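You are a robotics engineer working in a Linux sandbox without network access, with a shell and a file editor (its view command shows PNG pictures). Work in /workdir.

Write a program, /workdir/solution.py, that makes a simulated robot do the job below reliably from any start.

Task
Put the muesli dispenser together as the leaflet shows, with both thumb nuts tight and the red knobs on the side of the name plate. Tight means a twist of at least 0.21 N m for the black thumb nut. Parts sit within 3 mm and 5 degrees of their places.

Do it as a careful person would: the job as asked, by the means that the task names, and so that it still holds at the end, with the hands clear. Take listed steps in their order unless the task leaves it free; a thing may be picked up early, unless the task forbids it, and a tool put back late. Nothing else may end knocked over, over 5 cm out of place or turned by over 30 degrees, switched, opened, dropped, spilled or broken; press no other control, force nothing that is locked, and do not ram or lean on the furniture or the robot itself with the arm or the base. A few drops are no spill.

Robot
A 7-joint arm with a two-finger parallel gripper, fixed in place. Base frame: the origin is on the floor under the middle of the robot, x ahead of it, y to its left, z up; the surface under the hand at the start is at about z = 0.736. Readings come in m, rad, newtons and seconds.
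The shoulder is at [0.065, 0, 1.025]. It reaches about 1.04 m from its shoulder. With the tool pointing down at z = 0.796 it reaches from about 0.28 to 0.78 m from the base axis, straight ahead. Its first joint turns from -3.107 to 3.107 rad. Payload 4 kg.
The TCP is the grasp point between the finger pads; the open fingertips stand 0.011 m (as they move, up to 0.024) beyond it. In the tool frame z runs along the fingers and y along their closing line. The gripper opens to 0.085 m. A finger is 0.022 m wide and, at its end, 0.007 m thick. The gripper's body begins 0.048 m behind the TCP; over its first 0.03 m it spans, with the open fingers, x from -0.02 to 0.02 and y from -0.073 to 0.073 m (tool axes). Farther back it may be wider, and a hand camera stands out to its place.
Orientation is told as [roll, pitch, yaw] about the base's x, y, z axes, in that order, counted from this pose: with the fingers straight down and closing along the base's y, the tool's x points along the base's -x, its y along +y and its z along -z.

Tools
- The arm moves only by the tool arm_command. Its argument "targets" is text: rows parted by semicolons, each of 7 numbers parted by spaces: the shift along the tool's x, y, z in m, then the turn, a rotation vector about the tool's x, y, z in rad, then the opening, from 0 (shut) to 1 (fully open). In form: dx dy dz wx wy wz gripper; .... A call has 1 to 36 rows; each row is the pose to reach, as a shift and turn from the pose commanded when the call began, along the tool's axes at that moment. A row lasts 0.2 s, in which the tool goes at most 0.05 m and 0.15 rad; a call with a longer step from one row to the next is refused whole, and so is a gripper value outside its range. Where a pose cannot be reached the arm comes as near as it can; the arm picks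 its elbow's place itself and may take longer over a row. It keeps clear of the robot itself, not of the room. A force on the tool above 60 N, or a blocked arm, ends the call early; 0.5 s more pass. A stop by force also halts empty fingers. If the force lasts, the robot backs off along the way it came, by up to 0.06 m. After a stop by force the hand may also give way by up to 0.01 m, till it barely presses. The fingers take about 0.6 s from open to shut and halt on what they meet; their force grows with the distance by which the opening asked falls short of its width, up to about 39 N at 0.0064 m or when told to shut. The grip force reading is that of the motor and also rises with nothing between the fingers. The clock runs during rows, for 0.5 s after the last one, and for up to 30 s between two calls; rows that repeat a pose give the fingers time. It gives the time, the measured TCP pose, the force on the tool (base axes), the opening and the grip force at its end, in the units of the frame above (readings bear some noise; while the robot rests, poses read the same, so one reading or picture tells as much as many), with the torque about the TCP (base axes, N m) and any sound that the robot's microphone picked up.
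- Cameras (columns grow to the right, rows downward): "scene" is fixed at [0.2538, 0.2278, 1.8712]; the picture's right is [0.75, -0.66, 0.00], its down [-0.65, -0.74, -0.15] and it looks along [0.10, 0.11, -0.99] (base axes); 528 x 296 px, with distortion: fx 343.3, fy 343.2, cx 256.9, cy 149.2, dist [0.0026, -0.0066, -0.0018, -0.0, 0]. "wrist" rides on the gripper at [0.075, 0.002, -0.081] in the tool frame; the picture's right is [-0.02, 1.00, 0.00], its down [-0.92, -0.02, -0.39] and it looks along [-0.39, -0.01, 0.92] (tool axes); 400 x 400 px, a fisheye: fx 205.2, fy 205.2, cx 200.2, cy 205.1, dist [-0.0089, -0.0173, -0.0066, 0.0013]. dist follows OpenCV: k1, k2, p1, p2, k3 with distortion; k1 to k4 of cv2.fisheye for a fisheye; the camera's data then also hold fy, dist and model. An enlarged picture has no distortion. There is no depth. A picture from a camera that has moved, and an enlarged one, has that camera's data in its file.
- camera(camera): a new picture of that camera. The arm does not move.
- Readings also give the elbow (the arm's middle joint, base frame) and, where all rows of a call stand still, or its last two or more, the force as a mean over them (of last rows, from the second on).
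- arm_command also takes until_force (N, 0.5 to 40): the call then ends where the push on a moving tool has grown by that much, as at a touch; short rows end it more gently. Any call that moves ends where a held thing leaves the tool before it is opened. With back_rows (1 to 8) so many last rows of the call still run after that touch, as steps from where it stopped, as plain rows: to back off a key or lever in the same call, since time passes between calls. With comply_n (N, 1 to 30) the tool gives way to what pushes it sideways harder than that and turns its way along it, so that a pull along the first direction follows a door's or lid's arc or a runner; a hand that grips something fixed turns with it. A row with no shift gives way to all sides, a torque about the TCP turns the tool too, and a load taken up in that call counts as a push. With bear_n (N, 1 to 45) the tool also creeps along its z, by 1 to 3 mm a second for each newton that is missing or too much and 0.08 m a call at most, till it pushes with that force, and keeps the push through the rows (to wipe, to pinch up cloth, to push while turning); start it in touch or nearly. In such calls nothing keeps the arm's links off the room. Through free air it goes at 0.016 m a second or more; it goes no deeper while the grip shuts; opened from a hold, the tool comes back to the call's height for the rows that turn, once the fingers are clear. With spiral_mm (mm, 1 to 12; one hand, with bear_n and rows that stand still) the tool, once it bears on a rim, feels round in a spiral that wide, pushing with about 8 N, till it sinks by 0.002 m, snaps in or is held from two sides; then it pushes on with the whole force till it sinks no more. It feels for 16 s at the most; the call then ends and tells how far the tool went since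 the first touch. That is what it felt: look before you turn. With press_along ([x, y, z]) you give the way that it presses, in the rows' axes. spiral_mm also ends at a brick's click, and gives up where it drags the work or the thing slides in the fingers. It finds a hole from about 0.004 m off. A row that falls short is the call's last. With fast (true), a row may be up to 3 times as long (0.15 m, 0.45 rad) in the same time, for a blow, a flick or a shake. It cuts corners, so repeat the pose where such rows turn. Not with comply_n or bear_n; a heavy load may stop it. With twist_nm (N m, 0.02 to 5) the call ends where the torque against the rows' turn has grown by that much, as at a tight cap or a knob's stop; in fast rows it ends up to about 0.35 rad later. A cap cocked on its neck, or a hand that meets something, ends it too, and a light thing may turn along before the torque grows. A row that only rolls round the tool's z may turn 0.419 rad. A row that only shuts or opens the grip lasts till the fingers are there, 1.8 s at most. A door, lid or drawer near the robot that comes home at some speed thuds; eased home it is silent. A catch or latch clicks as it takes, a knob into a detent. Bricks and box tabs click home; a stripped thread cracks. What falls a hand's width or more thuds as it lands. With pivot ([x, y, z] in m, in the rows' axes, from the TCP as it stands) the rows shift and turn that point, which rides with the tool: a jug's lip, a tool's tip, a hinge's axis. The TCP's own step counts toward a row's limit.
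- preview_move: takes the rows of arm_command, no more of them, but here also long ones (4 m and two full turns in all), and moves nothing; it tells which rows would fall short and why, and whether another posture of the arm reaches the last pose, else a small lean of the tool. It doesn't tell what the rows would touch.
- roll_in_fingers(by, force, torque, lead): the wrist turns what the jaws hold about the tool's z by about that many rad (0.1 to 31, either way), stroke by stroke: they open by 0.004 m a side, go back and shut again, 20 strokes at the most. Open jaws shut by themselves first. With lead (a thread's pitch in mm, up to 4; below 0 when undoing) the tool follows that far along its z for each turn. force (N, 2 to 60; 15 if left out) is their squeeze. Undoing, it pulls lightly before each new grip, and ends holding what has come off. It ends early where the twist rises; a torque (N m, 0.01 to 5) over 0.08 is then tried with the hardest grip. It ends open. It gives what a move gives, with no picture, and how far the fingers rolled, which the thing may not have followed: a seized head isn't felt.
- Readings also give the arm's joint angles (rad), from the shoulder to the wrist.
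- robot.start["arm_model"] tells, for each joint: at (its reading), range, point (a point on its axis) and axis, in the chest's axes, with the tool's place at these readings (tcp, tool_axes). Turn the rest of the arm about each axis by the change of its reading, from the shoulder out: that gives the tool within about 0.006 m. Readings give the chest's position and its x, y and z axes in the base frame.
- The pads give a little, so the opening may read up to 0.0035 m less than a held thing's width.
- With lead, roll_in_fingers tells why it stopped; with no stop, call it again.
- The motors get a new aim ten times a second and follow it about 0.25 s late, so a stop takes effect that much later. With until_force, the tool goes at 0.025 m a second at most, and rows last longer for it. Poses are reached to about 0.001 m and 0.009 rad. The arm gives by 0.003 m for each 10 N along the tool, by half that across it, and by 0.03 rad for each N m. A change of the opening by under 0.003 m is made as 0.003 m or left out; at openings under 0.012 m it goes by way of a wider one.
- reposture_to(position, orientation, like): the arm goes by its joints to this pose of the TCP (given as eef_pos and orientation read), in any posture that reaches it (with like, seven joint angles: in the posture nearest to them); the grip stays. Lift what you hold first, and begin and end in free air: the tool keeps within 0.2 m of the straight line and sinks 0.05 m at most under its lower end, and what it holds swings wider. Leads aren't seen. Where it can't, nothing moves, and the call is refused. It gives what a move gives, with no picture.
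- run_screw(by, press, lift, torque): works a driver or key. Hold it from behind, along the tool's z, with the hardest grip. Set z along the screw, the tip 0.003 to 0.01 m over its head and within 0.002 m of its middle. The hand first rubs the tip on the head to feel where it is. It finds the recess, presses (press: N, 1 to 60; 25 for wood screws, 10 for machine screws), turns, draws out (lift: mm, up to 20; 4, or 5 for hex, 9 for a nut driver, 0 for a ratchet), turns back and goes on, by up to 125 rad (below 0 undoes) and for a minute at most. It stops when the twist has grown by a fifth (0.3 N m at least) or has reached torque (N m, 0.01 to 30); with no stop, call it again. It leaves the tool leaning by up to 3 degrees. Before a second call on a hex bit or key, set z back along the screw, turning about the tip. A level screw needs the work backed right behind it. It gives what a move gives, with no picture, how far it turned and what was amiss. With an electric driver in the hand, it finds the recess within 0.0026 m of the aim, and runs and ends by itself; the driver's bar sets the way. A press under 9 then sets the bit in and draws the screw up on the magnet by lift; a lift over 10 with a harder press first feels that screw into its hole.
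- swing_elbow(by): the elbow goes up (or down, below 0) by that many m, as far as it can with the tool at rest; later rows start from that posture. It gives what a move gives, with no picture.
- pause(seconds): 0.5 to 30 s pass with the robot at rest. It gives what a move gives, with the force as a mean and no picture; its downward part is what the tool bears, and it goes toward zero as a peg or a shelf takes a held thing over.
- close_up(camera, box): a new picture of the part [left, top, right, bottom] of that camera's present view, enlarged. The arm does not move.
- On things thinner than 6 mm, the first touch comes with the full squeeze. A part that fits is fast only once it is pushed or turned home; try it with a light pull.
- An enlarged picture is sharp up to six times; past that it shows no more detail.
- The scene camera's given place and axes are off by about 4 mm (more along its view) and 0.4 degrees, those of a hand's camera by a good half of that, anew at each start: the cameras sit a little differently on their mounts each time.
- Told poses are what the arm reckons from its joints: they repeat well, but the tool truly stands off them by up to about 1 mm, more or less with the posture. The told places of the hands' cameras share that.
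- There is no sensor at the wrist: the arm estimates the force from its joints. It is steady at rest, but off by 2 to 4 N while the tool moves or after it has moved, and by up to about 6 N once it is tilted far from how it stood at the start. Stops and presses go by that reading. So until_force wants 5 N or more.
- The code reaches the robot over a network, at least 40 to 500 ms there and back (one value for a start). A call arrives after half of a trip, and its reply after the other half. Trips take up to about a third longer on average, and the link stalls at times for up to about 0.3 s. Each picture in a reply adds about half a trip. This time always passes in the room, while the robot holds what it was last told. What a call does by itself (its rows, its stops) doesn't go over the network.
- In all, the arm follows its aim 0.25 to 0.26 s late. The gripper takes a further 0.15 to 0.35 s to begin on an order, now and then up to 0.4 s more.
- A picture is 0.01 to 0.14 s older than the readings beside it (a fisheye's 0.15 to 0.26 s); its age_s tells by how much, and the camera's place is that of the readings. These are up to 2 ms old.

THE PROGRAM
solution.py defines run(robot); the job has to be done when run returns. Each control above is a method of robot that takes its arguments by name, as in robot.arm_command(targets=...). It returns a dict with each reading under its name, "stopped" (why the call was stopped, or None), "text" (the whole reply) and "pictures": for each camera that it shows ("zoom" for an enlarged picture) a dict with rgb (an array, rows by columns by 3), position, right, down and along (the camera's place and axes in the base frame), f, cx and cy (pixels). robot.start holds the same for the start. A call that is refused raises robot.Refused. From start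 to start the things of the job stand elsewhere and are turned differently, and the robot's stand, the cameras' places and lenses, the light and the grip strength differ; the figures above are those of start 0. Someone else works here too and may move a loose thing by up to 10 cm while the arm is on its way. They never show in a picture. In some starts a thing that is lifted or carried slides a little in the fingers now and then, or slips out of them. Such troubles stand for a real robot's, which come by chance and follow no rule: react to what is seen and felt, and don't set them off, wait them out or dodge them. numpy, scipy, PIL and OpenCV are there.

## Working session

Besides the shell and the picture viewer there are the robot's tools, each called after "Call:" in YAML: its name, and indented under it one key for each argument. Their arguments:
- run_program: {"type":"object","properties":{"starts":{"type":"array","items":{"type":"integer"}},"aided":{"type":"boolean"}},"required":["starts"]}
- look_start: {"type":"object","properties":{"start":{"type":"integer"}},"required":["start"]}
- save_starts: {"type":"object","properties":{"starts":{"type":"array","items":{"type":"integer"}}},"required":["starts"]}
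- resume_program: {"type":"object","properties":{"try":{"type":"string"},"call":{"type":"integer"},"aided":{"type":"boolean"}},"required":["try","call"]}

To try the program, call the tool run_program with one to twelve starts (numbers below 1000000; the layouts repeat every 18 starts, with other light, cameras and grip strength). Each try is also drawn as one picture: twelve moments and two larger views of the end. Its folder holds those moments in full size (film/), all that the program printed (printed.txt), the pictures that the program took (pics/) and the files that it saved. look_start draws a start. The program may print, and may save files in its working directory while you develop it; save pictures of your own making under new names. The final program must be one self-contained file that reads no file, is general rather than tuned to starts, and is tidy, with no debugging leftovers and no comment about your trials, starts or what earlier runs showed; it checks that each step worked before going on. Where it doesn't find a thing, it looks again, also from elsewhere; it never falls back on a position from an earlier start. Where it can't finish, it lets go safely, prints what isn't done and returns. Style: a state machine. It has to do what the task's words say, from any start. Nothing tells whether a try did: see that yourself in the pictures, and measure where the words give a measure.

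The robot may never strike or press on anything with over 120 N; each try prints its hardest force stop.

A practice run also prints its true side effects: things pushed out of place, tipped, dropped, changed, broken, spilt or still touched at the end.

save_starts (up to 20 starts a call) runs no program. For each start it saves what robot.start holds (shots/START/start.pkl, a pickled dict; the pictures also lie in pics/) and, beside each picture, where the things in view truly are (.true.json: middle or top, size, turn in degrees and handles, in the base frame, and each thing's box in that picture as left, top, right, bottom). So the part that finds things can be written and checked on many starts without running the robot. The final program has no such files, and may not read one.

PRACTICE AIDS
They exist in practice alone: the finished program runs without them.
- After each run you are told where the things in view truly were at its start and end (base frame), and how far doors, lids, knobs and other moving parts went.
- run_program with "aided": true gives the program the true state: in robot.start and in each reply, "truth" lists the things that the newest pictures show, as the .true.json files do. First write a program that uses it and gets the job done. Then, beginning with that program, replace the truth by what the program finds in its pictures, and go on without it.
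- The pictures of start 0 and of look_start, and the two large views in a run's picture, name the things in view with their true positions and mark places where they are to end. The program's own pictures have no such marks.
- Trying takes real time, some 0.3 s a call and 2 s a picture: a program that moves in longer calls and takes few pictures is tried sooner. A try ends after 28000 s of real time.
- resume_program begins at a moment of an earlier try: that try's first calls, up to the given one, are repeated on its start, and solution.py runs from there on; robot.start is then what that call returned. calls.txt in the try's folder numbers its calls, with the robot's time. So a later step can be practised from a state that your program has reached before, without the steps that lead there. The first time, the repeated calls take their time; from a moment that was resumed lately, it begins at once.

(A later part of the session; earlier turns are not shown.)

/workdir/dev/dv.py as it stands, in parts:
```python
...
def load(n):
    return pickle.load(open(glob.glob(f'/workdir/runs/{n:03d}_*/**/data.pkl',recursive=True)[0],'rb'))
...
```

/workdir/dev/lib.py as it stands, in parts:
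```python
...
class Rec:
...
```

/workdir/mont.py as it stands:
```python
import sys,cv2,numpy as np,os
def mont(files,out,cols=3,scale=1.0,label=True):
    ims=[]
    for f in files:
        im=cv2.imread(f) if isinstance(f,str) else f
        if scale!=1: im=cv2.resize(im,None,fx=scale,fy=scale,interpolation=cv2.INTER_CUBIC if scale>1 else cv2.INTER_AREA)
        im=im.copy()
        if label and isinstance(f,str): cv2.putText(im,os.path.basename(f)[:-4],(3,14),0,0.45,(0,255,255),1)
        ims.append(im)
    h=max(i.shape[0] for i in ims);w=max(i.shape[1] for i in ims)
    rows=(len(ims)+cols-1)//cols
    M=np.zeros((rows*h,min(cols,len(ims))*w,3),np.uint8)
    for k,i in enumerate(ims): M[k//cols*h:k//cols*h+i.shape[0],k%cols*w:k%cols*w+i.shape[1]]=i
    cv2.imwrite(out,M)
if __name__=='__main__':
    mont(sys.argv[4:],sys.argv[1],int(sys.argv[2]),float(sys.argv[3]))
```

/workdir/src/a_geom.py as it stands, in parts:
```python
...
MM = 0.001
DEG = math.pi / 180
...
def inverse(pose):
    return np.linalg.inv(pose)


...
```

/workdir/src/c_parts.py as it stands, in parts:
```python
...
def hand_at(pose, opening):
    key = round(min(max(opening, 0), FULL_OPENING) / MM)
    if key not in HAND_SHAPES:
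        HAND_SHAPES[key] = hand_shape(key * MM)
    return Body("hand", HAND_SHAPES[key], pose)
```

```bash
cd /workdir/dev && cat rel.py; cat lib.py; cat ../src/f_arm.py
```

```text
import glob,sys,pickle,numpy as np,collections
np.set_printoptions(precision=1,suppress=True,linewidth=250)
D=collections.defaultdict(list)
for f in sorted(sum([glob.glob(f'/workdir/runs/{p}/rec.pkl') for p in sys.argv[1:]],[])):
    R=pickle.load(open(f,'rb'))['rec']
    for i,r in enumerate(R[:-2]):
        if r['state']=='check' and R[i-1]['state']=='release':
            n=R[i+1] if R[i+1]['state']=='accept' else R[i+2]
            if n['state']!='accept': continue
            k,A,_=r['loose'][-1]; B=n['loose'][-1][1]
            a=np.linalg.inv(r['stand'][1])@A; b=np.linalg.inv(n['stand'][1])@B
            tool=np.linalg.inv(R[i-1]['load'][1])
            D[k].append(np.r_[(np.linalg.inv(A)@B)[:3,3]*1e3,(np.linalg.inv(a)@b)[:3,3]*1e3,tool[:3,2],tool[:3,0]])
for k,v in D.items():
    v=np.array(v); print(k,len(v),'mean',v.mean(0)[:6],'sd',v.std(0)[:6])
    if k in('hopper',): print(v)
import glob,pickle,sys,time,os
os.environ.setdefault('OPENBLAS_NUM_THREADS','1')
sys.path.insert(0,'/workdir')
from mont import mont
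for f in sorted(glob.glob('/workdir/src/*.py')): exec(compile(open(f).read(),f,'exec'))
np.set_printoptions(suppress=True,precision=3,linewidth=200)
def overlay(v,bodies,others=(),k=1.5,dist=0.001):
    im=cv2.resize(v.image[:,:,::-1].astype('u1'),None,fx=k,fy=k,interpolation=cv2.INTER_CUBIC)
    for b in bodies:
        ol=Outline(v,b,[o for o in list(bodies)+list(others) if o is not b])
        if len(ol):
            ol.match(dist); P,g,t,sp,_=ol.misses(dist*0.4)
            for u,tt in zip(v.project(P)[0],t): cv2.circle(im,tuple(int(x) for x in ((u+0.5)*k-0.5)*8),8,(0,200,0) if tt>0.12 else (255,0,255),-1,cv2.LINE_AA,3)
    return im
def truth_body(t,size=None,z0=None):
    k=t['name'].split()[-1]; L=dict(base=310,pan=220,grate=208,deck=306,chute=58,wheel=41,hopper=100,lid=104,nut=28,leaflet=455)[k]
    b=Body(k,SHAPES[k],upright([*t['centre'][:2],z0 or t['foot_top_z'][0]],t['yaw']*DEG),size or t['size'][0]/L/MM)
    if k=='wheel': b.pose=b.seat((0,13,18.3))
    return b
class Rec:
    def __init__(s,name):
        d=pickle.load(open(f'/workdir/runs/{name}/rec.pkl','rb')); s.rec=d['rec']; s.pics=d['pics']; s.d=d
        s.lens=Lens('wrist',{}); s.lens.error=s.rec[-1]['error']; s.lens.ground=np.median([np.median(v.image[::8,::8],(0,1)) for v in s.views('survey')],0)
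    def view(s,c):
        p=s.pics[c]; v=View(dict(p,rgb=cv2.imdecode(p['png'],1)),s.lens if p['cam']=='wrist' else Lens('scene',{}),hand_at(p['tool'],p['width'])); v.call=c; return v
    def views(s,state,k=0):
        i=[j for j,r in enumerate(s.rec) if r['state']==state][k]; hi=s.rec[i+1]['call'] if i+1<len(s.rec) else 1e9
        return [s.view(c) for c in s.pics if s.rec[i]['call']<c<=hi]
    def at(s,state,k=0): return [r for r in s.rec if r['state']==state][k]
def B(t): return t and Body(t[0],SHAPES[t[0]],t[1],t[2])

# ----------------------------------------------------------------------- arm

SHOULDER = np.array([0.06, 0.0, 1.025])
UPPER_ARM, FOREARM, HAND_LENGTH = 0.4208, 0.3143, 0.3095
STRETCH = 0.727
ROW_SHIFT, ROW_TURN, ROW_TIME, MOST_ROWS = 0.046, 0.138, 0.2, 36


def bearing_of(point):
    """Bearing and distance of a point from the first joint's axis."""
    offset = point - SHOULDER
    return math.atan2(offset[1], offset[0]), norm(offset[:2])


def polar_of(pose):
    """A tool pose as bearing, radius, height, lean (two numbers) and spin, about the first joint."""
    bearing, radius = bearing_of(pose[:3, 3])
    axes = turn(-UP * bearing) @ pose[:3, :3]
    lean = shortest_turn(-UP, axes[:, 2])
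    axes = turn(-lean) @ axes
    return np.array([bearing, radius, pose[2, 3], lean[0], lean[1], math.atan2(axes[1, 0], axes[0, 0])])


def pose_of(polar):
    bearing, radius, height, lean_x, lean_y, spin = polar
    position = (SHOULDER[0] + radius * math.cos(bearing), radius * math.sin(bearing), height)
    return frame(position, turn(UP * bearing) @ turn([lean_x, lean_y, 0]) @ turn(UP * spin) @ np.diag([1.0, -1, -1]))


def wrist_of(pose):
    return pose[:3, 3] - HAND_LENGTH * pose[:3, 2]


def joints_for(pose):
    """The joint angles for a tool pose with the elbow on top, or None out of reach."""
    wrist = wrist_of(pose) - SHOULDER
    span = norm(wrist)
    if not 0.26 < span < STRETCH:
        return None
    bend = math.acos((span ** 2 - UPPER_ARM ** 2 - FOREARM ** 2) / (2 * UPPER_ARM * FOREARM))
    rise = math.acos(wrist[2] / span) - math.asin(FOREARM * math.sin(bend) / span)
    bearing = math.atan2(wrist[1], wrist[0])
    hand = (turn(UP * bearing) @ turn([0, rise + bend, 0])).T @ pose[:3, :3] @ np.diag([-1.0, -1, 1])
    flip = 1 if hand[0, 2] > -0.1 * abs(hand[1, 2]) else -1
    return np.array([bearing, rise, 0.0, bend, -math.atan2(flip * hand[1, 2], flip * hand[0, 2]),
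                     flip * math.acos(np.clip(hand[2, 2], -1, 1)), -math.atan2(flip * hand[2, 1], -flip * hand[2, 0])])


def strain(pose):
    """A cost that grows toward the ends of the joints' ranges and for a straight wrist; infinite beyond the ends."""
    joints = joints_for(pose)
    if joints is None or joints[1] < 0.05 or abs(joints[5]) >= 2.0 or abs(joints[6]) > 2.85:
        return math.inf
    if abs(polar_of(pose)[5] - joints[6]) > 1.7:
        return math.inf
    straight = np.clip(0.5 - joints[5], 0, 0.4) * (1 + abs(joints[4]))
    return max(0, 0.6 - joints[3]) + max(0, abs(joints[6]) - 2.4) + 2 * max(0, joints[5] - 1.85) + straight


def within_reach(pose):
    """The pose, drawn in or out and leaned as far as it takes to reach it with the upper arm ahead."""
    polar = polar_of(pose)
    for _ in range(150):
        joints = joints_for(pose_of(polar))
        if joints is None:
            polar[1] -= math.copysign(0.003, norm(wrist_of(pose_of(polar)) - SHOULDER) - 0.5)
        elif joints[5] >= 2.0:
            polar[4] -= 0.01
        elif joints[1] < 0.05:
            polar[1] += 0.003
        else:
            break
    return pose_of(polar)


def arm_spheres(pose):
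    """Points along the upper arm and the forearm."""
    joints = joints_for(pose)
    wrist = wrist_of(pose)
    if joints is None:
        return np.linspace(SHOULDER, wrist, 16)
    elbow = SHOULDER + UPPER_ARM * turn(UP * joints[0]) @ turn([0, joints[1], 0]) @ UP
    return np.vstack([np.linspace(SHOULDER, elbow, 8)[3:], np.linspace(elbow, wrist, 9)])


def paced(path, pace):
    """One pose a row along a finely given path, at that share of top speed, eased at both ends."""
    gaps = [gap_between(a, b) for a, b in zip(path, path[1:])]
    clock = np.cumsum([0] + [max(shift / ROW_SHIFT, angle / ROW_TURN, 1e-9) for shift, angle in gaps]) / pace
    count = math.ceil(clock[-1]) + (2 if clock[-1] * pace > 0.2 else 0)
    speeds = np.minimum(np.minimum(np.arange(count), np.arange(count)[::-1]) + 1, 3)
    poses = []
    for moment in np.cumsum(speeds) / speeds.sum() * clock[-1]:
        k = int(np.clip(np.searchsorted(clock, moment), 1, len(path) - 1))
        poses.append(blend(path[k - 1], path[k], (moment - clock[k - 1]) / (clock[k] - clock[k - 1])))
    return poses


class Arm:
    """Moves the tool to poses in the base frame, and takes pictures."""

    def __init__(self, robot):
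        self.robot = robot
        self.note(robot.pause(seconds=0.5))
        self.asked, self.blocked = 1.0, False
        self.lenses = {name: Lens(name, robot.camera(camera=name)["pictures"][name]) for name in ("wrist", "scene")}
        self.mount = inverse(self.pose) @ told_pose(self.lenses["wrist"].data)
        self.mount_readings = 1

    def note(self, reply):
        axes = Rotation.from_euler("xyz", reply["orientation"]).as_matrix() @ np.diag([-1.0, 1, -1])
        self.pose, self.give = frame(reply["eef_pos"], axes), np.eye(4)
        self.opening = reply["gripper_width"]
        self.joints = np.array(reply["joint angles"])
        return reply["stopped"]

    @property
    def hand(self):
        return hand_at(self.pose, self.opening)

    @property
    def twisted(self):
        """Whether the arm is far from the posture that the plans count on."""
        _, rise, upper_roll, _, fore_roll, wrist, _ = self.joints
        return self.blocked or rise < -0.1 or not -1.2 < upper_roll < 0.9 or abs(fore_roll) > 1.8 and wrist < 0

    @property
    def eye(self):
        """The wrist camera's pose in the tool's frame."""
        return self.mount @ self.lenses["wrist"].error

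    def follow(self, poses, touching=False, **options):
        """Run the poses as rows. Gives why the arm stopped early, or None.

        Rows count from the pose last ordered, from which a tool that touches something may stand off.
        """
        while poses:
            rows, ordered = [np.zeros(6)], self.pose @ self.give
            for step in inverse(ordered) @ np.array(poses[:MOST_ROWS]):
                row = np.concatenate([step[:3, 3], turn_vector(step[:3, :3])])
                if norm(row[:3] - rows[-1][:3]) > 1.06 * ROW_SHIFT or norm(row[3:] - rows[-1][3:]) > 1.06 * ROW_TURN:
                    break
                rows.append(row)
            if len(rows) == 1:
                poses = paced([ordered, poses[0]], 0.5) + poses[1:]
                continue
            last, poses = poses[len(rows) - 2], poses[len(rows) - 1:]
            stopped = self.send(rows[1:], last if touching else None, **options)
            if stopped:
                return stopped
            distance, angle = gap_between(self.pose, last)
            if distance > 12 * MM or angle > 4 * DEG:
                self.blocked = True
                return "the arm fell short"
        return None

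    def send(self, rows, ordered, **options):
        targets = "; ".join(" ".join(f"{value:.5f}" for value in (*row, self.asked)) for row in rows)
        stopped = self.note(self.robot.arm_command(targets=targets, **options))
        if ordered is not None and not stopped and gap_between(self.pose, ordered)[0] < 0.01:
            self.give = inverse(self.pose) @ ordered
        return stopped

    def line(self, goal, speed=0.12, rest=1, **options):
        return self.follow(paced([self.pose, goal], speed * ROW_TIME / ROW_SHIFT) + [goal] * rest, **options)

    def reposture(self, goal):
        """Go to the pose by the joints, ending with the elbow on top."""
        angles = Rotation.from_matrix(goal[:3, :3] @ np.diag([-1.0, 1, -1])).as_euler("xyz")
        try:
            self.note(self.robot.reposture_to(position=goal[:3, 3].tolist(), orientation=angles.tolist(),
                                              like=joints_for(goal).tolist()))
        except self.robot.Refused:
            return False
        self.blocked = False
        return True

    def raise_elbow(self):
        if abs(self.joints[2]) > 0.8 and self.joints[5] > 0.4:
            self.note(self.robot.swing_elbow(by=0.3))

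    def grip(self, opening):
        self.asked = float(np.clip(opening / FULL_OPENING, 0, 1))
        self.send([np.zeros(6)] * 3, self.pose @ self.give)

    def look(self, point, radius, camera="wrist"):
        """An enlarged picture of a ball about the point, or None if the camera can't show it."""
        lens = self.lenses[camera]
        eye = self.pose @ self.eye if camera == "wrist" else told_pose(lens.data) @ lens.error
        local = carry(inverse(eye), point)
        if local[2] < 0.45 * norm(local):
            return None
        try:
            picture = self.robot.close_up(camera=camera, box=lens.box(local, radius))["pictures"]["zoom"]
        except self.robot.Refused:
            return None
        if camera == "wrist":
            # The camera's axes are told more finely than the tool's, so they give the tool's pose.
            self.mount_readings += 1
            if self.mount_readings < 16:
                self.mount = blend(self.mount, inverse(self.pose) @ told_pose(picture), 1 / self.mount_readings)
            self.pose = told_pose(picture) @ inverse(self.mount)
        return View(picture, lens, self.hand)
```

```bash
cd /workdir && cat src/d_vision.py; grep -n "def lookalikes" -A14 src/*.py
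```

```text
# -------------------------------------------------------------------- vision

class Lens:
    """One camera: its data, how it truly sits against its told place, and the colour in which it shows the table."""

    def __init__(self, name, picture):
        self.name, self.data = name, picture
        self.error, self.ground = np.eye(4), None

    def pixel(self, local):
        """Where a point in the camera's axes shows in the whole picture."""
        data, side = self.data, max(norm(local[:2]), 1e-9)
        angle = math.atan2(side, local[2])
        if data.get("model") == "fisheye":
            spread = angle * (1 + sum(k * angle ** (2 * i + 2) for i, k in enumerate(data["dist"])))
        else:
            spread = math.tan(min(angle, 1.4))
        return np.array([data["cx"], data["cy"]]) + data["f"] * spread * local[:2] / side

    def box(self, local, radius):
        """The part of the whole picture that, enlarged and straightened, shows a ball about the point."""
        angles, halves = np.arctan2(local[:2], local[2]), np.arctan2(radius, np.hypot(local[:2], local[2]))
        low, high = np.tan(np.clip([angles - halves, angles + halves], (-1.05, -0.95), (1.05, 0.8)))
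        pixels = np.array([[self.pixel(np.array([x, y, 1])) for x in (low[0], high[0])] for y in (low[1], high[1])])
        first = np.array([pixels[:, 0, 0].max(), pixels[0, :, 1].max()])
        last = np.array([pixels[:, 1, 0].min(), pixels[1, :, 1].min()])
        middle, half = (first + last) / 2, np.maximum((last - first) / 2, 10)
        box = np.clip(np.concatenate([middle - half, middle + half]), 0, np.tile(self.data["rgb"].shape[1::-1], 2))
        return [int(value) for value in box.round()]


def told_pose(picture):
    axes = np.array([picture["right"], picture["down"], picture["along"]], float).T
    left, _, right = np.linalg.svd(axes)
    return frame(picture["position"], left @ right)


class View:
    """An enlarged picture, with the hand as it stood then."""

    def __init__(self, picture, lens, hand):
        self.lens, self.hand, self.told = lens, hand, told_pose(picture)
        self.focal, self.middle = picture["f"], np.array([picture["cx"], picture["cy"]])
        self.image = cv2.GaussianBlur(picture["rgb"].astype(np.float32), (0, 0), 0.7)
        self.limits = np.array(self.image.shape[1::-1])

    @property
    def pose(self):
        return self.told @ self.lens.error

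    def project(self, points):
        local = carry(inverse(self.pose), points)
        depth = np.maximum(local[..., 2], 1e-4)
        return self.focal * local[..., :2] / depth[..., None] + self.middle, depth

    def rays(self, pixels):
        return unit(level((pixels - self.middle) / self.focal, 1)) @ self.pose[:3, :3].T

    def shows(self, pixels, margin=3):
        return ((pixels > margin) & (pixels < self.limits - 1 - margin)).all(-1)

    def colours(self, pixels):
        return cv2.remap(self.image, pixels.astype(np.float32), None, cv2.INTER_LINEAR,
                         borderMode=cv2.BORDER_REPLICATE)

    def first_hits(self, pixels, bodies):
        eye, rays = self.pose[:3, 3], self.rays(pixels)
        depth, paint = np.full(len(rays), 9.0), np.full(len(rays), PLAIN)
        for body in bodies:
            offset = body.centre - eye
            if (offset @ offset - (rays @ offset) ** 2 < body.reach ** 2).any():
                body.first_hits(eye, rays, depth, paint)
        return depth, paint


class Outline:
    """The edge points of a body that a view should show, and the contrast expected across each."""

    def __init__(self, view, body, others):
        self.view, self.body = view, body
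        shape, eye = body.shape, view.pose[:3, 3]
        points, directions = body.skin(), shape.directions @ body.pose[:3, :3].T
        radii = (shape.radii * body.size * MM)[:, None]
        side = np.cross(directions, points - eye)
        sine = np.clip(radii / np.maximum(np.linalg.norm(side, axis=1, keepdims=True), 1e-6), -1, 1)
        points = points + radii * (unit(side) * np.sqrt(1 - sine ** 2) + np.cross(directions, unit(side)) * sine)
        pixels, depth = view.project(points)
        run = (view.project(points + directions * 1e-4)[0] - pixels) * (depth / view.focal / 1e-4)[:, None]
        index = np.flatnonzero(view.shows(pixels) & (np.linalg.norm(run, axis=1) > 0.2))
        points, pixels, depth = points[index], pixels[index], depth[index]
        normals = unit(run[index][:, ::-1] * (1, -1))
        step = normals * np.maximum(0.8, 0.45 * MM * view.focal / depth)[:, None]
        distance = np.linalg.norm(points - eye, axis=1)

        def both_sides(bodies, times=1):
            found = view.first_hits(np.vstack([pixels - times * step, pixels + times * step]), bodies)
            return found[0].reshape(2, -1), found[1].reshape(2, -1)

        own, own_paint = both_sides([body])
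        rest, rest_paint = both_sides(others)
        paint = np.where(own < rest, own_paint, rest_paint)
        slack = 4 * MM + np.sqrt(2 * np.abs(radii[index, 0]) * np.linalg.norm(step, axis=1) * depth / view.focal)
        behind = own.max(0) > distance + slack
        painted = (own_paint[0] != own_paint[1]) & (np.abs(own - distance).min(0) < slack)
        covered = np.minimum(rest, both_sides([view.hand], 5)[0]).min(0) < distance - slack
        drawn = shape.always[index] & ((own.min(0) > distance - slack) | body.seen_through(eye, points))
        keep = (behind & (own.min(0) < distance + slack) | painted | drawn) & ~covered
        keep &= drawn | (paint != DARK).any(0)
        dark, red = (paint == DARK).astype(int) - (paint == WHITE), (paint == RED).astype(int)
        self.index = index[keep]
        self.local, self.normals = body.local(points[keep]), normals[keep]
        self.lighter = np.sign(dark[0] - dark[1])[keep]
        self.redder = np.where(self.lighter == 0, (red[1] - red[0])[keep], 0)
        self.outward = np.zeros(len(self.local), int)
        if shape.glossy:
            plain = [(both_sides(others, times)[1] == PLAIN).all(0) for times in (5, 10, 15, 20)]
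            self.outward = self.lighter * np.all(plain, 0)[keep]
        self.found = self.strength = None

    def __len__(self):
        return len(self.local)

    def contrasts(self, span):
        """How much of the expected contrast there is at each pixel step across each edge point."""
        pixels = self.view.project(self.body.point(self.local))[0]
        across = pixels[:, None] + self.normals[:, None] * np.arange(-span - 1, span + 2)[:, None]
        run = (self.normals[:, ::-1] * (1, -1))[:, None]
        colours = sum(self.view.colours(across + run * k) for k in (-2.4, -1.2, 0, 1.2, 2.4)) / 5
        light = cv2.blur(colours.mean(2), (15, 1), borderType=cv2.BORDER_REPLICATE)[:, 1:-1] + 25
        change = (colours[:, 2:] - colours[:, :-2]) / light[..., None]
        contrast = np.sqrt(change.mean(2) ** 2 + 3 * change.var(2))
        redness = change[..., 0] - change[..., 1:].mean(2)
        contrast = np.where(self.redder[:, None] != 0, 1.5 * self.redder[:, None] * redness, contrast)
        lighter = (self.lighter - self.outward)[:, None]
        contrast = np.where(lighter != 0, lighter * change[..., 0], contrast)
        return pixels, contrast * self.view.shows(across[:, 1:-1], 1)

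    def match(self, distance):
        """Note the strongest picture edges within that distance of each edge point."""
        scale = self.view.focal / np.median(self.view.project(self.body.point(self.local))[1])
        band = int(np.clip(9 * MM * scale, 4, 20)) if self.outward.any() else 0
        span = int(np.clip(distance * scale, 4, 40)) + band
        pixels, contrast = self.contrasts(span)
        left, mid, right = contrast[:, :-2], contrast[:, 1:-1], contrast[:, 2:]
        peaks = np.where((mid >= left) & (mid > right) & (mid > 0.035), mid, 0)
        for side in SIDES if band else ():
            # A glossy thing is full of glints; the last strong edge before the plain ground is its rim.
            rows = peaks[self.outward == side, ::side]
            beyond = np.max([np.roll(rows, -k, 1) for k in range(1, band + 1)], 0)
            rows = rows * (beyond < rows / 2) * (rows > rows.max(1, keepdims=True) / 2)
            rows[:, -band:] = 0
            peaks[self.outward == side, ::side] = rows
        fine = np.clip((left - right) / (2 * np.minimum(left - 2 * mid + right, -1e-6)), -0.5, 0.5)
        best = np.argsort(-peaks, axis=1)[:, :4]
        peaks = np.take_along_axis(peaks, best, 1)
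        self.strength = peaks / (peaks + 0.12) * np.sqrt(peaks / (peaks[:, :1] + 1e-9))
        self.found = (pixels * self.normals).sum(1)[:, None] + best + np.take_along_axis(fine, best, 1) - span + 1

    def misses(self, blur):
        """For each point: pixels to its edge, the trust in that edge, and pixels gained per shift."""
        view = self.view
        points = self.body.point(self.local)
        pixels, depth = view.project(points)
        gaps = self.found - (pixels * self.normals).sum(1)[:, None]
        spread = np.maximum(blur * view.focal / depth, 0.7)
        trust = self.strength * np.exp(-0.5 * (gaps / spread[:, None]) ** 2)
        best = trust.argmax(1)[:, None]
        trust = np.take_along_axis(trust, best, 1)[:, 0]
        slope = np.column_stack([self.normals * view.focal, -((pixels - view.middle) * self.normals).sum(1)])
        slope = slope / depth[:, None] @ view.pose[:3, :3].T
        return points, np.take_along_axis(gaps, best, 1)[:, 0], trust, spread, slope


def twist_columns(pose, points, slope):
    """Pixels gained per shift and turn of a frame, in its own axes."""
    return np.hstack([slope @ pose[:3, :3], np.cross(points - pose[:3, 3], slope) @ pose[:3, :3]])


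def twisted(pose, twist):
    return pose @ frame(twist[:3], turn(twist[3:6]))


def narrowing(widest, finest):
    """Search distances for the rounds of a fit."""
    return np.geomspace(widest, finest, 2 + int(math.log(widest / finest) / 0.42))


def outlines_of(body, views, others, distance):
    outlines = [outline for outline in (Outline(view, body, others) for view in views) if len(outline) > 3]
    for outline in outlines:
        outline.match(distance)
    return outlines


class Fit:
    """A body drawn onto the edges in some views, and the share of its outline that was found there.

    The body may shift along and turn about the axes of a frame, and grow, by about the seven freedoms.
    """

    def __init__(self, body, views, others, about, freedom, widest=4 * MM, finest=0.0):
        self.body = body = body.at(body.pose)
        finest = max(finest, body.shape.blur * MM)
        self.share, self.trust, self.count = 0.0, 0.0, 0
        rider, moved = inverse(about) @ body.pose, np.zeros(7)
        stiffness = np.diag(np.maximum(freedom, 1e-7) ** -2.0)
        for distance in narrowing(widest, finest):
            outlines = outlines_of(body, views, others, distance)
            # Points on one edge err together, so many of them tell little more than a few.
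            weight = 40 / (40 + sum(map(len, outlines))) * distance / finest
            for _ in range(3 if outlines else 0):
                normal, pull, trusts = stiffness.copy(), -stiffness @ moved, []
                for outline in outlines:
                    points, gaps, trust, spread, slope = outline.misses(distance * 0.4)
                    growth = ((points - body.position) * slope).sum(1) / body.size
                    columns = np.column_stack([twist_columns(about, points, slope), growth])
                    weighted = columns.T * (weight * trust / spread ** 2)
                    normal, pull = normal + weighted @ columns, pull + weighted @ gaps
                    trusts.extend(trust)
                step = np.linalg.solve(normal, pull)
                about, moved = twisted(about, step), moved + step
                body.pose, body.size = about @ rider, body.size + step[6]
                self.share, self.count = float(np.mean(np.array(trusts) > 0.12)), len(trusts)
                self.trust = float(np.mean(trusts))


def best_seen(fits):
    return max(fits, key=lambda fit: fit.share + fit.trust)


def likelier(expected, other, margin=0.1):
    """The expected fit, unless the other one is clearly better seen."""
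    margin *= 2 if other.body.shape.glossy else 1
    return other if other.share > expected.share + margin and other.trust > 1.03 * expected.trust else expected


def slides(held, pinch):
    """Small moves that a pinched part may have made: down, swung between the pads, or sagged across them."""
    step = min(5 * MM / np.linalg.norm(held.corners() - pinch[:3, 3], axis=1).max(), 7 * DEG)
    axes = (X, Y) if KINDS[held.kind].sags else (Y,)
    turns = [frame(rotation=turn(axis * step * times)) for axis in axes for times in (1, -1, 3, -3)]
    return [frame(-UP * drop * MM) for drop in (3.5, 7, 10.5, 14)] + [pinch @ by @ inverse(pinch) for by in turns]


def fit_in_fingers(held, pinch, freedom, views, others):
    """A fit of a held part near to how it was gripped, or else where it has slid to; and whether it has."""
    widest, glares = max(4 * MM, 0.07 * held.reach), KINDS[held.kind].glares
    fit = first = Fit(held, views, others, pinch, freedom, widest)
    if glares:
        # Glare hides true edges and adds false ones, so it takes more to show that such a part has moved.
        fit = first = likelier(Fit(held, views, others, pinch, np.array(freedom) / 3, widest), fit)
    for _ in range(3):
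        if fit.share > (0.58 if glares else 0.82):
            break
        tries = [Fit(held.at(by @ held.pose), views, others, pinch, freedom, widest) for by in slides(held, pinch)]
        slid = best_seen(tries + [Fit(held, views, others, pinch, 3 * np.array(freedom), 2 * widest)])
        if likelier(fit, slid, 0.06) is fit:
            break
        fit, held = slid, slid.body
    return fit, fit is not first


def calibrate(lens, bodies, views, others):
    """Find how the camera sits, and the common size and table height of bodies seen from several sides."""
    first_view = 8 + 3 * len(bodies)
    freedom = np.concatenate([[3 * MM] * 3, [0.005] * 3, [0.05, 0.01], [0.01, 0.01, 0.1] * len(bodies),
                              ([0.35 * MM] * 3 + [0.001] * 3) * len(views)])
    moved = np.zeros(len(freedom))
    moved[:6] = *lens.error[:3, 3], *turn_vector(lens.error[:3, :3])
    for distance in narrowing(12 * MM, 0.7 * MM):
        outlines = [outline for body in bodies for outline in
                    outlines_of(body, views, [b for b in bodies + others if b is not body], distance)]
        for _ in range(4):
            normal, pull = np.diag(freedom ** -2), -moved / freedom ** 2
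            for outline in outlines:
                body, view = outline.body, outline.view
                points, gaps, trust, spread, slope = outline.misses(distance * 0.4)
                camera = -twist_columns(view.pose, points, slope)
                own = twist_columns(frame(body.position), points, slope)
                growth = ((points - body.position) * slope).sum(1) / body.size
                columns = np.column_stack([camera, growth, own[:, [2, 0, 1, 5]], camera])
                index = np.r_[0:8, 8 + 3 * bodies.index(body) + np.arange(3),
                              first_view + 6 * views.index(view) + np.arange(6)]
                weighted = columns.T * (0.5 * trust / spread ** 2)
                normal[np.ix_(index, index)] += weighted @ columns
                pull[index] += weighted @ gaps
            step = np.linalg.solve(normal, pull)
            moved += step
            lens.error = twisted(lens.error, step)
            for body, (x, y, yaw) in zip(bodies, step[8:first_view].reshape(-1, 3)):
                body.pose = frame(body.position + (x, y, step[7]), turn(UP * yaw) @ body.pose[:3, :3])
                body.size += step[6]
            for view, twist in zip(views, step[first_view:].reshape(-1, 6)):
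                view.told = twisted(view.told, twist)
src/e_search.py:132:def lookalikes(body):
src/e_search.py-133-    about = body.seat(body.shape.centre)
src/e_search.py-134-    changes = [frame(np.array(change[3:] or (0, 0, 0)) * MM, turn(np.array(change[:3]) * DEG))
src/e_search.py-135-               for change in KINDS[body.kind].lookalikes]
src/e_search.py-136-    return [body] + [body.at(about @ change @ inverse(about) @ body.pose) for change in changes]
src/e_search.py-137-
src/e_search.py-138-
src/e_search.py-139-def tilted_poses(body):
src/e_search.py-140-    """The body in all the tilts in which it may lean on something."""
src/e_search.py-141-    kind, step = KINDS[body.kind], np.clip(1.2 / body.reach, 9, 22.5)
src/e_search.py-142-    span = 360 / kind.copies if kind.axis[2] else 360
src/e_search.py-143-    return [resting(body, (tilt * math.cos(side), tilt * math.sin(side), 0))
src/e_search.py-144-            for tilt in np.arange(step, kind.most_tilt, step)
src/e_search.py-145-            for side in np.linspace(0, span * DEG, math.ceil(span * math.sin(tilt * DEG) / step), endpoint=False)]
src/e_search.py-146-
```

```bash
cd /workdir/dev && cat > jump.py <<'EOF'
from lib import *
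np.set_printoptions(precision=1)
for d in sorted(sum([glob.glob('/workdir/runs/%s_*/rec.pkl'%a) for a in sys.argv[1:]],[])):
    D=pickle.load(open(d,'rb')); T=D['truth'].get('grate',[]); name=d.split('/')[-2]; R=D['rec']
    for i,r in enumerate(R[:-1]):
        if r['state']=='release' and r['load'][0]=='grate':
            c=r['call']; a=[t for n,t in T if n<=c][-1]; b=[t for n,t in T if c+2<=n<=c+8]
            b1=[t for n,t in T if n==c+1]
            if not b: continue
            P=R[i+1]['loose'][-1][1]; tool=inverse(r['load'][1]); size=r['load'][2]
            j=(np.array(b[-1]['centre'])-a['centre'])@P[:3,:3]*1e3
            j1=(np.array(b1[-1]['centre'])-a['centre'])@P[:3,:3]*1e3 if b1 else np.zeros(3)*np.nan
            low=[hand_at(tool,w).bottom/size/MM for w in (0.003,0.0148)]
            print(name,j1,j,'lean %.0f'%(math.asin(tool[1,2])/DEG),'low',np.array(low),'size %.2f'%size)
EOF
python3 jump.py 020 021 022 024 025 027 028
```

```text
020_start163 [0. 0. 0.] [0. 0. 0.] lean 45 low [14.4 14.3] size 0.98
020_start164 [0. 0. 0.] [0. 0. 0.] lean -45 low [15.3 15.2] size 0.96
020_start165 [0. 0. 0.] [0. 0. 0.] lean 45 low [15.  14.9] size 0.94
020_start166 [0. 0. 0.] [0. 0. 0.] lean 45 low [14.4 14.3] size 0.94
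020_start168 [0. 0. 0.] [0. 0. 0.] lean 45 low [13.9 13.8] size 0.95
020_start169 [ 0.8  1.2 -1. ] [ 0.8  1.2 -1. ] lean -35 low [13.7 13.6] size 0.92
020_start170 [ 0.  0. -1.] [ 0.  0. -1.] lean -47 low [17.6 17.4] size 0.93
020_start173 [0.5 0.9 0. ] [0.5 0.9 0. ] lean -35 low [14.7 14.5] size 0.93
020_start174 [ 0. -0. -1.] [ 0. -0. -1.] lean -44 low [18.5 18.3] size 0.97
020_start177 [0. 0. 0.] [0. 0. 0.] lean 40 low [14.1 14. ] size 0.93
020_start178 [ 0.1  1.4 -1. ] [ 0.1  1.4 -1. ] lean 40 low [14.4 14.3] size 0.92
022_start162 [ 2.2  0.3 -0. ] [ 2.2  0.3 -0. ] lean 50 low [12.3 12.2] size 1.00
022_start162 [0. 0. 0.] [0. 0. 0.] lean -50 low [13.  12.9] size 1.00
022_start181 [ 0.  0. -1.] [ 0.  0. -1.] lean -48 low [12.8 12.7] size 0.98
022_start181 [0. 0. 0.] [0. 0. 0.] lean 45 low [14.3 14.2] size 0.98
022_start185 [0. 0. 0.] [0. 0. 0.] lean 45 low [15.5 15.4] size 0.94
022_start187 [0. 0. 0.] [0. 0. 0.] lean 40 low [12.8 12.7] size 0.93
022_start189 [ 0.  0. -1.] [ 0.  0. -1.] lean -44 low [18.6 18.4] size 0.99
022_start190 [0. 0. 0.] [0. 0. 0.] lean 40 low [14.9 14.8] size 0.96
022_start192 [0. 0. 0.] [0. 0. 0.] lean -45 low [14.  13.9] size 0.97
022_start193 [ 0.4 -0.9  0. ] [ 0.4 -0.9  0. ] lean 50 low [14.5 14.4] size 0.99
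022_start194 [ 0. -0. -1.] [ 0. -0. -1.] lean -40 low [14.  13.9] size 0.94
022_start196 [-0.7  0.7 -0. ] [-0.7  0.7 -0. ] lean 40 low [14.2 14.1] size 0.92
022_start197 [0. 0. 0.] [0. 0. 0.] lean -41 low [13.4 13.3] size 0.95
024_start203 [-0.1 -1.  -0. ] [-0.1 -1.  -0. ] lean 45 low [13.7 13.6] size 0.95
024_start210 [ 0.  0. -1.] [ 0.  0. -1.] lean -45 low [14.7 14.6] size 0.97
024_start211 [0. 0. 0.] [0. 0. 0.] lean -40 low [13.7 13.5] size 0.99
024_start212 [-0.7  0.7 -1. ] [-0.7  0.7 -1. ] lean -39 low [18.7 18.4] size 0.94
024_start213 [-0. -0. -1.] [-0. -0. -1.] lean 45 low [26.2 25.9] size 0.93
024_start214 [0. 0. 0.] [0. 0. 0.] lean 35 low [13.9 13.8] size 0.92
024_start215 [-0. -0. -1.] [-0. -0. -1.] lean -40 low [13.5 13.3] size 0.95
024_start216 [ 0.6 -0.8 -0. ] [ 0.6 -0.8 -0. ] lean 45 low [13.7 13.6] size 1.00
024_start217 [0. 0. 0.] [0. 0. 0.] lean 45 low [14.2 14.1] size 0.98
024_start218 [ 0. -0. -1.] [ 0. -0. -1.] lean -40 low [13.9 13.7] size 0.96
024_start219 [ 1.  -0.1  0. ] [ 1.  -0.1  0. ] lean 45 low [13.9 13.8] size 0.95
024_start220 [0. 0. 0.] [0. 0. 0.] lean 45 low [14.5 14.4] size 0.94
025_start221 [0. 0. 0.] [0. 0. 0.] lean 45 low [13.5 13.4] size 0.95
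025_start222 [0. 0. 0.] [0. 0. 0.] lean 45 low [14.5 14.4] size 0.95
025_start223 [0. 0. 0.] [0. 0. 0.] lean -35 low [13.5 13.3] size 0.92
025_start224 [0. 0. 0.] [0. 0. 0.] lean -45 low [14.9 14.8] size 0.93
025_start225 [0. 0. 0.] [0. 0. 0.] lean 45 low [14.6 14.5] size 0.99
025_start226 [0. 0. 0.] [0. 0. 0.] lean 40 low [14.3 14.2] size 0.96
025_start227 [ 0. -0. -1.] [ 0. -0. -1.] lean 36 low [14.1 14. ] size 0.93
025_start228 [ 0.  0. -1.] [ 0.  0. -1.] lean -45 low [13.8 13.7] size 0.97
025_start229 [0. 0. 0.] [0. 0. 0.] lean 47 low [22.  21.9] size 0.99
025_start230 [ 0.  0. -1.] [ 0.  0. -1.] lean -39 low [16.8 16.6] size 0.94
025_start231 [ 0. -0. -2.] [ 0. -0. -2.] lean 40 low [12.8 12.6] size 0.93
025_start232 [-0.7 -0.7 -1. ] [ 0.  0. -1.] lean 35 low [15.3 15.2] size 0.92
027_start235 [1.4 0.3 0. ] [1.4 0.3 0. ] lean 45 low [13.8 13.7] size 0.98
027_start240 [ 0.  0. -1.] [ 0.  0. -1.] lean 45 low [13.4 13.2] size 0.94
027_start241 [ 0. -0. -1.] [ 0. -0. -1.] lean 40 low [12.8 12.7] size 0.92
028_start235 [0. 0. 0.] [0. 0. 0.] lean 45 low [14.6 14.5] size 0.98
028_start241 [ 3.8  1.6 -1. ] [ 3.8  1.6 -1. ] lean -35 low [13.5 13.3] size 0.93
028_start243 [-1.   0.3 -1. ] [-1.   0.3 -1. ] lean -45 low [14.1 14. ] size 0.99
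028_start245 [0. 0. 0.] [0. 0. 0.] lean 45 low [14.4 14.3] size 0.93
028_start246 [0. 0. 0.] [0. 0. 0.] lean -45 low [14.8 14.8] size 0.97
028_start247 [0. 0. 0.] [0. 0. 0.] lean -40 low [13.6 13.4] size 0.99
028_start248 [1.4 0.  0. ] [1.4 0.  0. ] lean 40 low [13.9 13.7] size 0.94
028_start249 [ 0.6 -0.8 -1. ] [ 0.6 -0.8 -1. ] lean 40 low [14.6 14.5] size 0.92
028_start250 [ 0. -0. -1.] [ 0. -0. -1.] lean 36 low [14.2 14. ] size 0.92
028_start251 [ 0.2  0.9 -1. ] [ 0.2  0.9 -1. ] lean -40 low [13.2 13.1] size 0.95
028_start251 [0. 0. 0.] [0. 0. 0.] lean -40 low [13.8 13.6] size 0.95
028_start252 [0. 0. 0.] [0. 0. 0.] lean 45 low [14.1 14. ] size 1.00
028_start254 [0. 0. 0.] [0. 0. 0.] lean -45 low [14.8 14.7] size 0.96
```

```bash
cd /workdir/dev && python3 - <<'EOF'
from lib import *
R=Rec('028_start241')
for k in ('pan','grate','base'):
    print(k,[(n,t['centre'],t['yaw'],t['tilt']) for n,t in R.d['truth'][k] if 135<=n<=142][::2])
ims=[cv2.imdecode(R.pics[c]['png'],1)[:,:,::-1] for c in sorted(R.pics) if 136<c<149]
print([i.shape for i in ims])
ims=[cv2.resize(i,(int(i.shape[1]*400/i.shape[0]),400)) for i in ims]
rows=[np.hstack(ims[k:k+3]) for k in range(0,len(ims),3)]
W=max(r.shape[1] for r in rows)
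cv2.imwrite('/workdir/tmp/m.png',np.vstack([np.pad(r,((0,0),(0,W-r.shape[1]),(0,0))) for r in rows]))
EOF
```

```text
pan [(135, [0.475, -0.234, 0.754], 80.0, 0), (137, [0.475, -0.234, 0.754], 80.0, 0), (139, [0.475, -0.234, 0.754], 80.0, 0), (141, [0.475, -0.235, 0.754], 80.0, 0)]
grate [(135, [0.475, -0.234, 0.767], -99.0, 0), (137, [0.475, -0.234, 0.765], -99.0, 0), (139, [0.475, -0.234, 0.765], -99.0, 0), (141, [0.476, -0.238, 0.764], -100.0, 0)]
base [(135, [0.475, -0.234, 0.801], 80.0, 0), (137, [0.475, -0.234, 0.801], 80.0, 0), (139, [0.475, -0.234, 0.801], 80.0, 0), (141, [0.475, -0.234, 0.801], 80.0, 0)]
[(400, 400, 3), (400, 400, 3), (400, 400, 3), (400, 400, 3), (400, 400, 3), (400, 400, 3), (400, 400, 3), (400, 400, 3), (400, 400, 3)]
```

View /workdir/tmp/m.png

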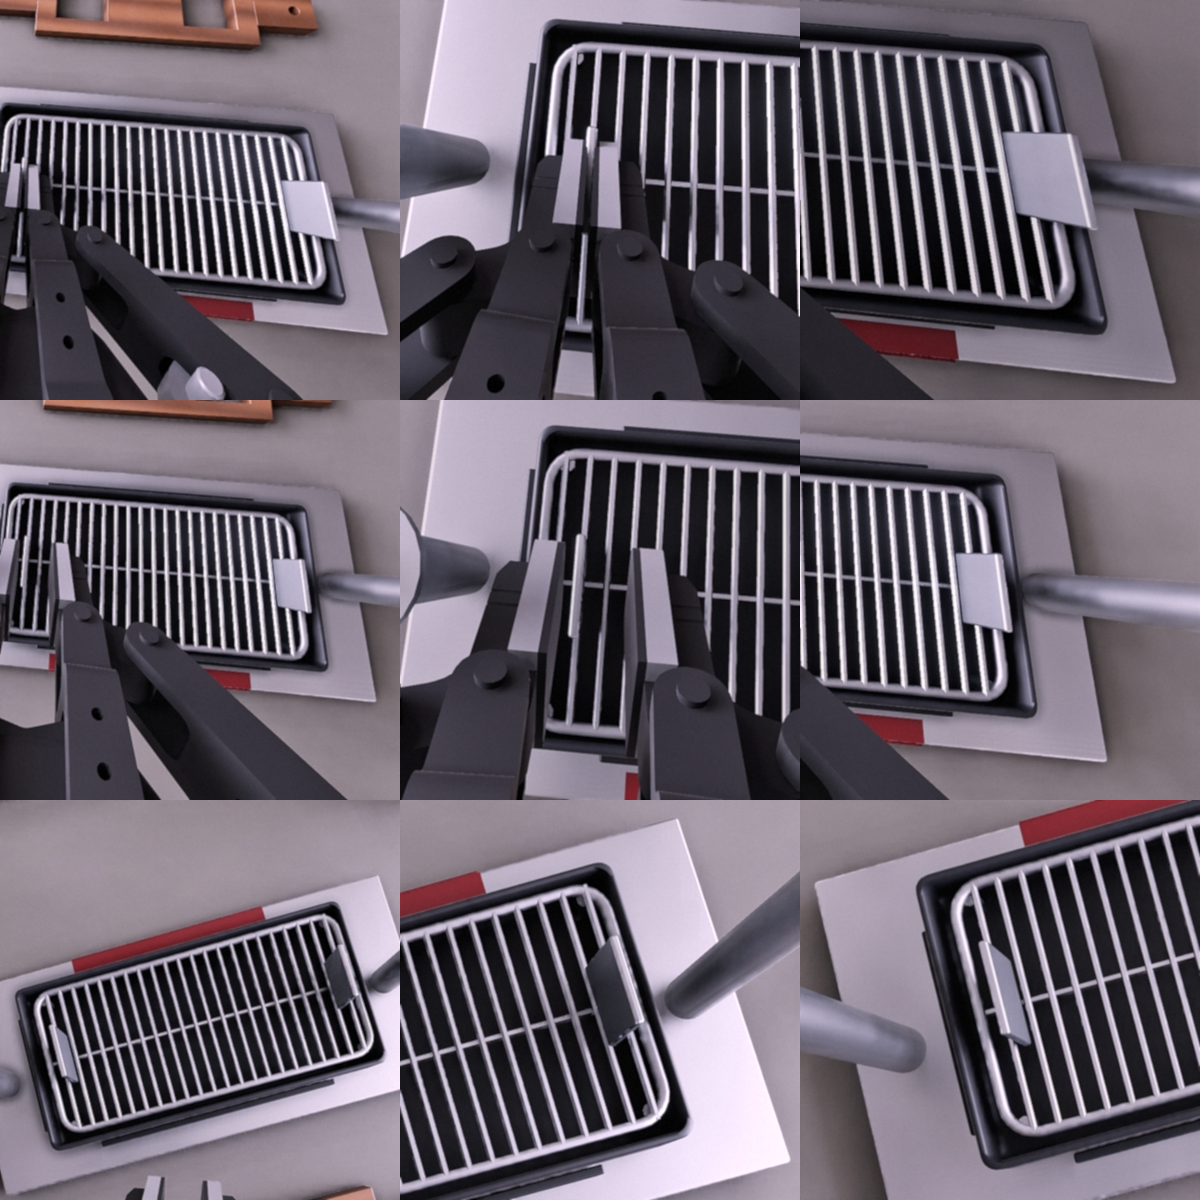

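```bash
cd /workdir/dev && sed -n 40,202p ../src/b_shape.py; grep -n "^SEATED\|^LOOSE\|^ON_TABLE\|^SURE" ../src/*.py
```

```text
class Shape:
    """A thing's form in mm: convex solids, and points on the edges that a camera may see, to within the blur.

    A hollow one has round openings (radius, height); its inner edges show where one can look through them all.
    """

    def __init__(self, spacing, blur=0.75, glossy=False, openings=((0, 0),)):
        self.spacing, self.blur, self.glossy, self.openings = spacing, blur, glossy, openings
        self.solids = []
        self.points = np.zeros((0, 3))
        self.directions = np.zeros((0, 3))
        self.radii = np.zeros(0)
        self.always = np.zeros(0, bool)
        self.corners, self.centre, self.reach = np.zeros((0, 3)), np.zeros(3), 0.0

    def edge(self, corners, closed=False, radius=0.0, always=False, spacing=None):
        """A sharp edge, or both sides of a rod. With always, it shows also where it is no outline."""
        points, directions = along_line(corners, spacing or self.spacing, closed)
        for side in (radius, -radius) if radius else (0.0,):
            self.points = np.vstack([self.points, points])
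            self.directions = np.vstack([self.directions, directions])
            self.radii = np.append(self.radii, np.full(len(points), side))
            self.always = np.append(self.always, np.full(len(points), always))

    def solid(self, corners, paint):
        planes = np.unique(ConvexHull(corners).equations.round(4), axis=0)
        centre = (corners.min(0) + corners.max(0)) / 2
        self.solids.append((planes, paint, centre, np.linalg.norm(corners - centre, axis=1).max(), corners))
        self.corners = np.vstack([solid[4] for solid in self.solids])
        self.centre = (self.corners.min(0) + self.corners.max(0)) / 2
        self.reach = np.linalg.norm(self.corners - self.centre, axis=1).max()

    def prism(self, foot, top, paint=PLAIN, place=np.eye(4), ribs=True, spacing=None):
        foot, top = carry(place, foot), carry(place, top)
        self.solid(np.vstack([foot, top]), paint)
        self.edge(foot, closed=True, spacing=spacing)
        self.edge(top, closed=True, spacing=spacing)
        for rib in zip(foot, top) if ribs else ():
            self.edge(rib, spacing=spacing)

    def block(self, x, y, z, paint=PLAIN, place=np.eye(4), rounding=0.0):
        low, high = np.sort([x, y, z]).T + np.array([[rounding], [-rounding]])
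        outline = oblong(*(high - low)[:2] / 2) + (high + low)[:2] / 2
        foot, top = level(outline, low[2]), level(outline, high[2])
        if not rounding:
            self.prism(foot, top, paint, place)
            return
        ball = rounding * unit(np.mgrid[-1:2, -1:2, -1:2].reshape(3, -1).T)
        self.solid(carry(place, (np.vstack([foot, top])[:, None] + ball).reshape(-1, 3)), paint)
        for k in range(4):
            for rod in ((foot[k - 1], foot[k]), (top[k - 1], top[k]), (foot[k], top[k])):
                self.edge(carry(place, rod), radius=rounding)

    def drum(self, radius, z, paint=PLAIN, place=np.eye(4), top_radius=None, spacing=None):
        sides = 72 if radius > 30 else 36
        foot, top = level(circle(radius, sides), z[0]), level(circle(top_radius or radius, sides), z[1])
        self.prism(foot, top, paint, place, ribs=False, spacing=spacing)
        if top_radius is None:
            self.edge(carry(place, [(0, 0, z[0]), (0, 0, z[1])]), radius=radius, spacing=spacing)


class Body:
    """A shape at a place and in a size."""

    def __init__(self, kind, shape, pose, size=1.0):
        self.kind, self.shape, self.pose, self.size = kind, shape, pose, size

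    def at(self, pose):
        return Body(self.kind, self.shape, pose, self.size)

    def point(self, local):
        return carry(self.pose, np.asarray(local, float) * self.size * MM)

    def local(self, points):
        return carry(inverse(self.pose), points) / (self.size * MM)

    def seat(self, local, yaw=0.0):
        """The pose at a point of the body, turned about the body's z."""
        return self.pose @ upright(np.asarray(local, float) * self.size * MM, yaw)

    @property
    def position(self):
        return self.pose[:3, 3]

    @property
    def centre(self):
        return self.point(self.shape.centre)

    @property
    def reach(self):
        return self.shape.reach * self.size * MM

    @property
    def bottom(self):
        return self.corners()[:, 2].min()

    def is_like(self, other):
        distance, angle = misfit(self.kind, self.pose, other.pose)
        return self.kind == other.kind and distance < 6 * MM and angle < 10 * DEG

    def first_hits(self, eye, rays, depth, paint):
        """Lower depth, and set paint, where the unit rays from the eye meet this body first."""
        origin, rays = self.local(eye), rays @ self.pose[:3, :3]
        for planes, colour, centre, reach, _ in self.shape.solids:
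            offset = centre - origin
            near = np.flatnonzero(offset @ offset - (rays @ offset) ** 2 < reach ** 2)
            if not near.size:
                continue
            slope = rays[near] @ planes[:, :3].T + 1e-12
            cut = -(planes[:, :3] @ origin + planes[:, 3]) / slope * self.size * MM
            enter = np.where(slope < 0, cut, -np.inf).max(1)
            hit = (enter > 0) & (enter < np.where(slope > 0, cut, np.inf).min(1)) & (enter < depth[near])
            depth[near[hit]], paint[near[hit]] = enter[hit], colour

    def seen_through(self, eye, points):
        eye = self.local(eye)
        rays = self.local(points) - eye
        slopes = rays[:, :2] / (rays[:, 2:] + 1e-9)
        return np.all([np.linalg.norm(eye[:2] + slopes * (height - eye[2]), axis=1) < radius
                       for radius, height in self.shape.openings], 0)

    def distance_to(self, points, limit):
        """A lower bound on the distance from the points, no more than the limit."""
        scale = self.size * MM
        points, least = self.local(points), limit / scale
        points = points[np.linalg.norm(points - self.shape.centre, axis=1) < self.shape.reach + least]
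        for planes, _, _, _, corners in self.shape.solids if len(points) else ():
            outside = np.maximum(np.maximum(corners.min(0) - points, points - corners.max(0)), 0)
            rough = np.linalg.norm(outside, axis=1)
            near = rough <= max(least, 0)
            if near.any():
                depth = (points[near] @ planes[:, :3].T + planes[:, 3]).max(1)
                least = min(least, np.where(depth > 0, np.maximum(depth, rough[near]), depth).min())
        return least * scale

    def skin(self):
        return self.point(self.shape.points)

    def corners(self):
        return self.point(self.shape.corners)

    def joined(self, other):
        """One body made of this one and another that sits on it."""
        shape, added = copy.deepcopy(self.shape), other.shape
        for _, paint, _, _, corners in added.solids:
            shape.solid(self.local(other.point(corners)), paint)
        shape.points = np.vstack([shape.points, self.local(other.skin())])
        shape.directions = np.vstack([shape.directions, added.directions @ other.pose[:3, :3].T @ self.pose[:3, :3]])
        shape.radii, shape.always = np.append(shape.radii, added.radii), np.append(shape.always, added.always)
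        return Body(self.kind, shape, self.pose, self.size)


def clearance(body, others, limit=0.02):
    """How near a body comes to any of the others, up to the limit."""
    least, skin = limit, body.skin()
    for other in others:
        if norm(other.centre - body.centre) < other.reach + body.reach + least:
            least = other.distance_to(skin, least)
            if least < 0:
                break
            least = body.distance_to(other.skin()[::2], least)
    return least

../src/e_search.py:116:ON_TABLE = (5 * MM, 5 * MM, 0.3 * MM, 0, 0, 0.1, 0)
../src/e_search.py:117:LOOSE = (5 * MM, 5 * MM, 6 * MM, 0.12, 0.12, 0.12, 0)
../src/e_search.py:118:SEATED = (1 * MM, 1 * MM, 0.3 * MM, 0.2 * DEG, 0.2 * DEG, 1 * DEG, 0)
```

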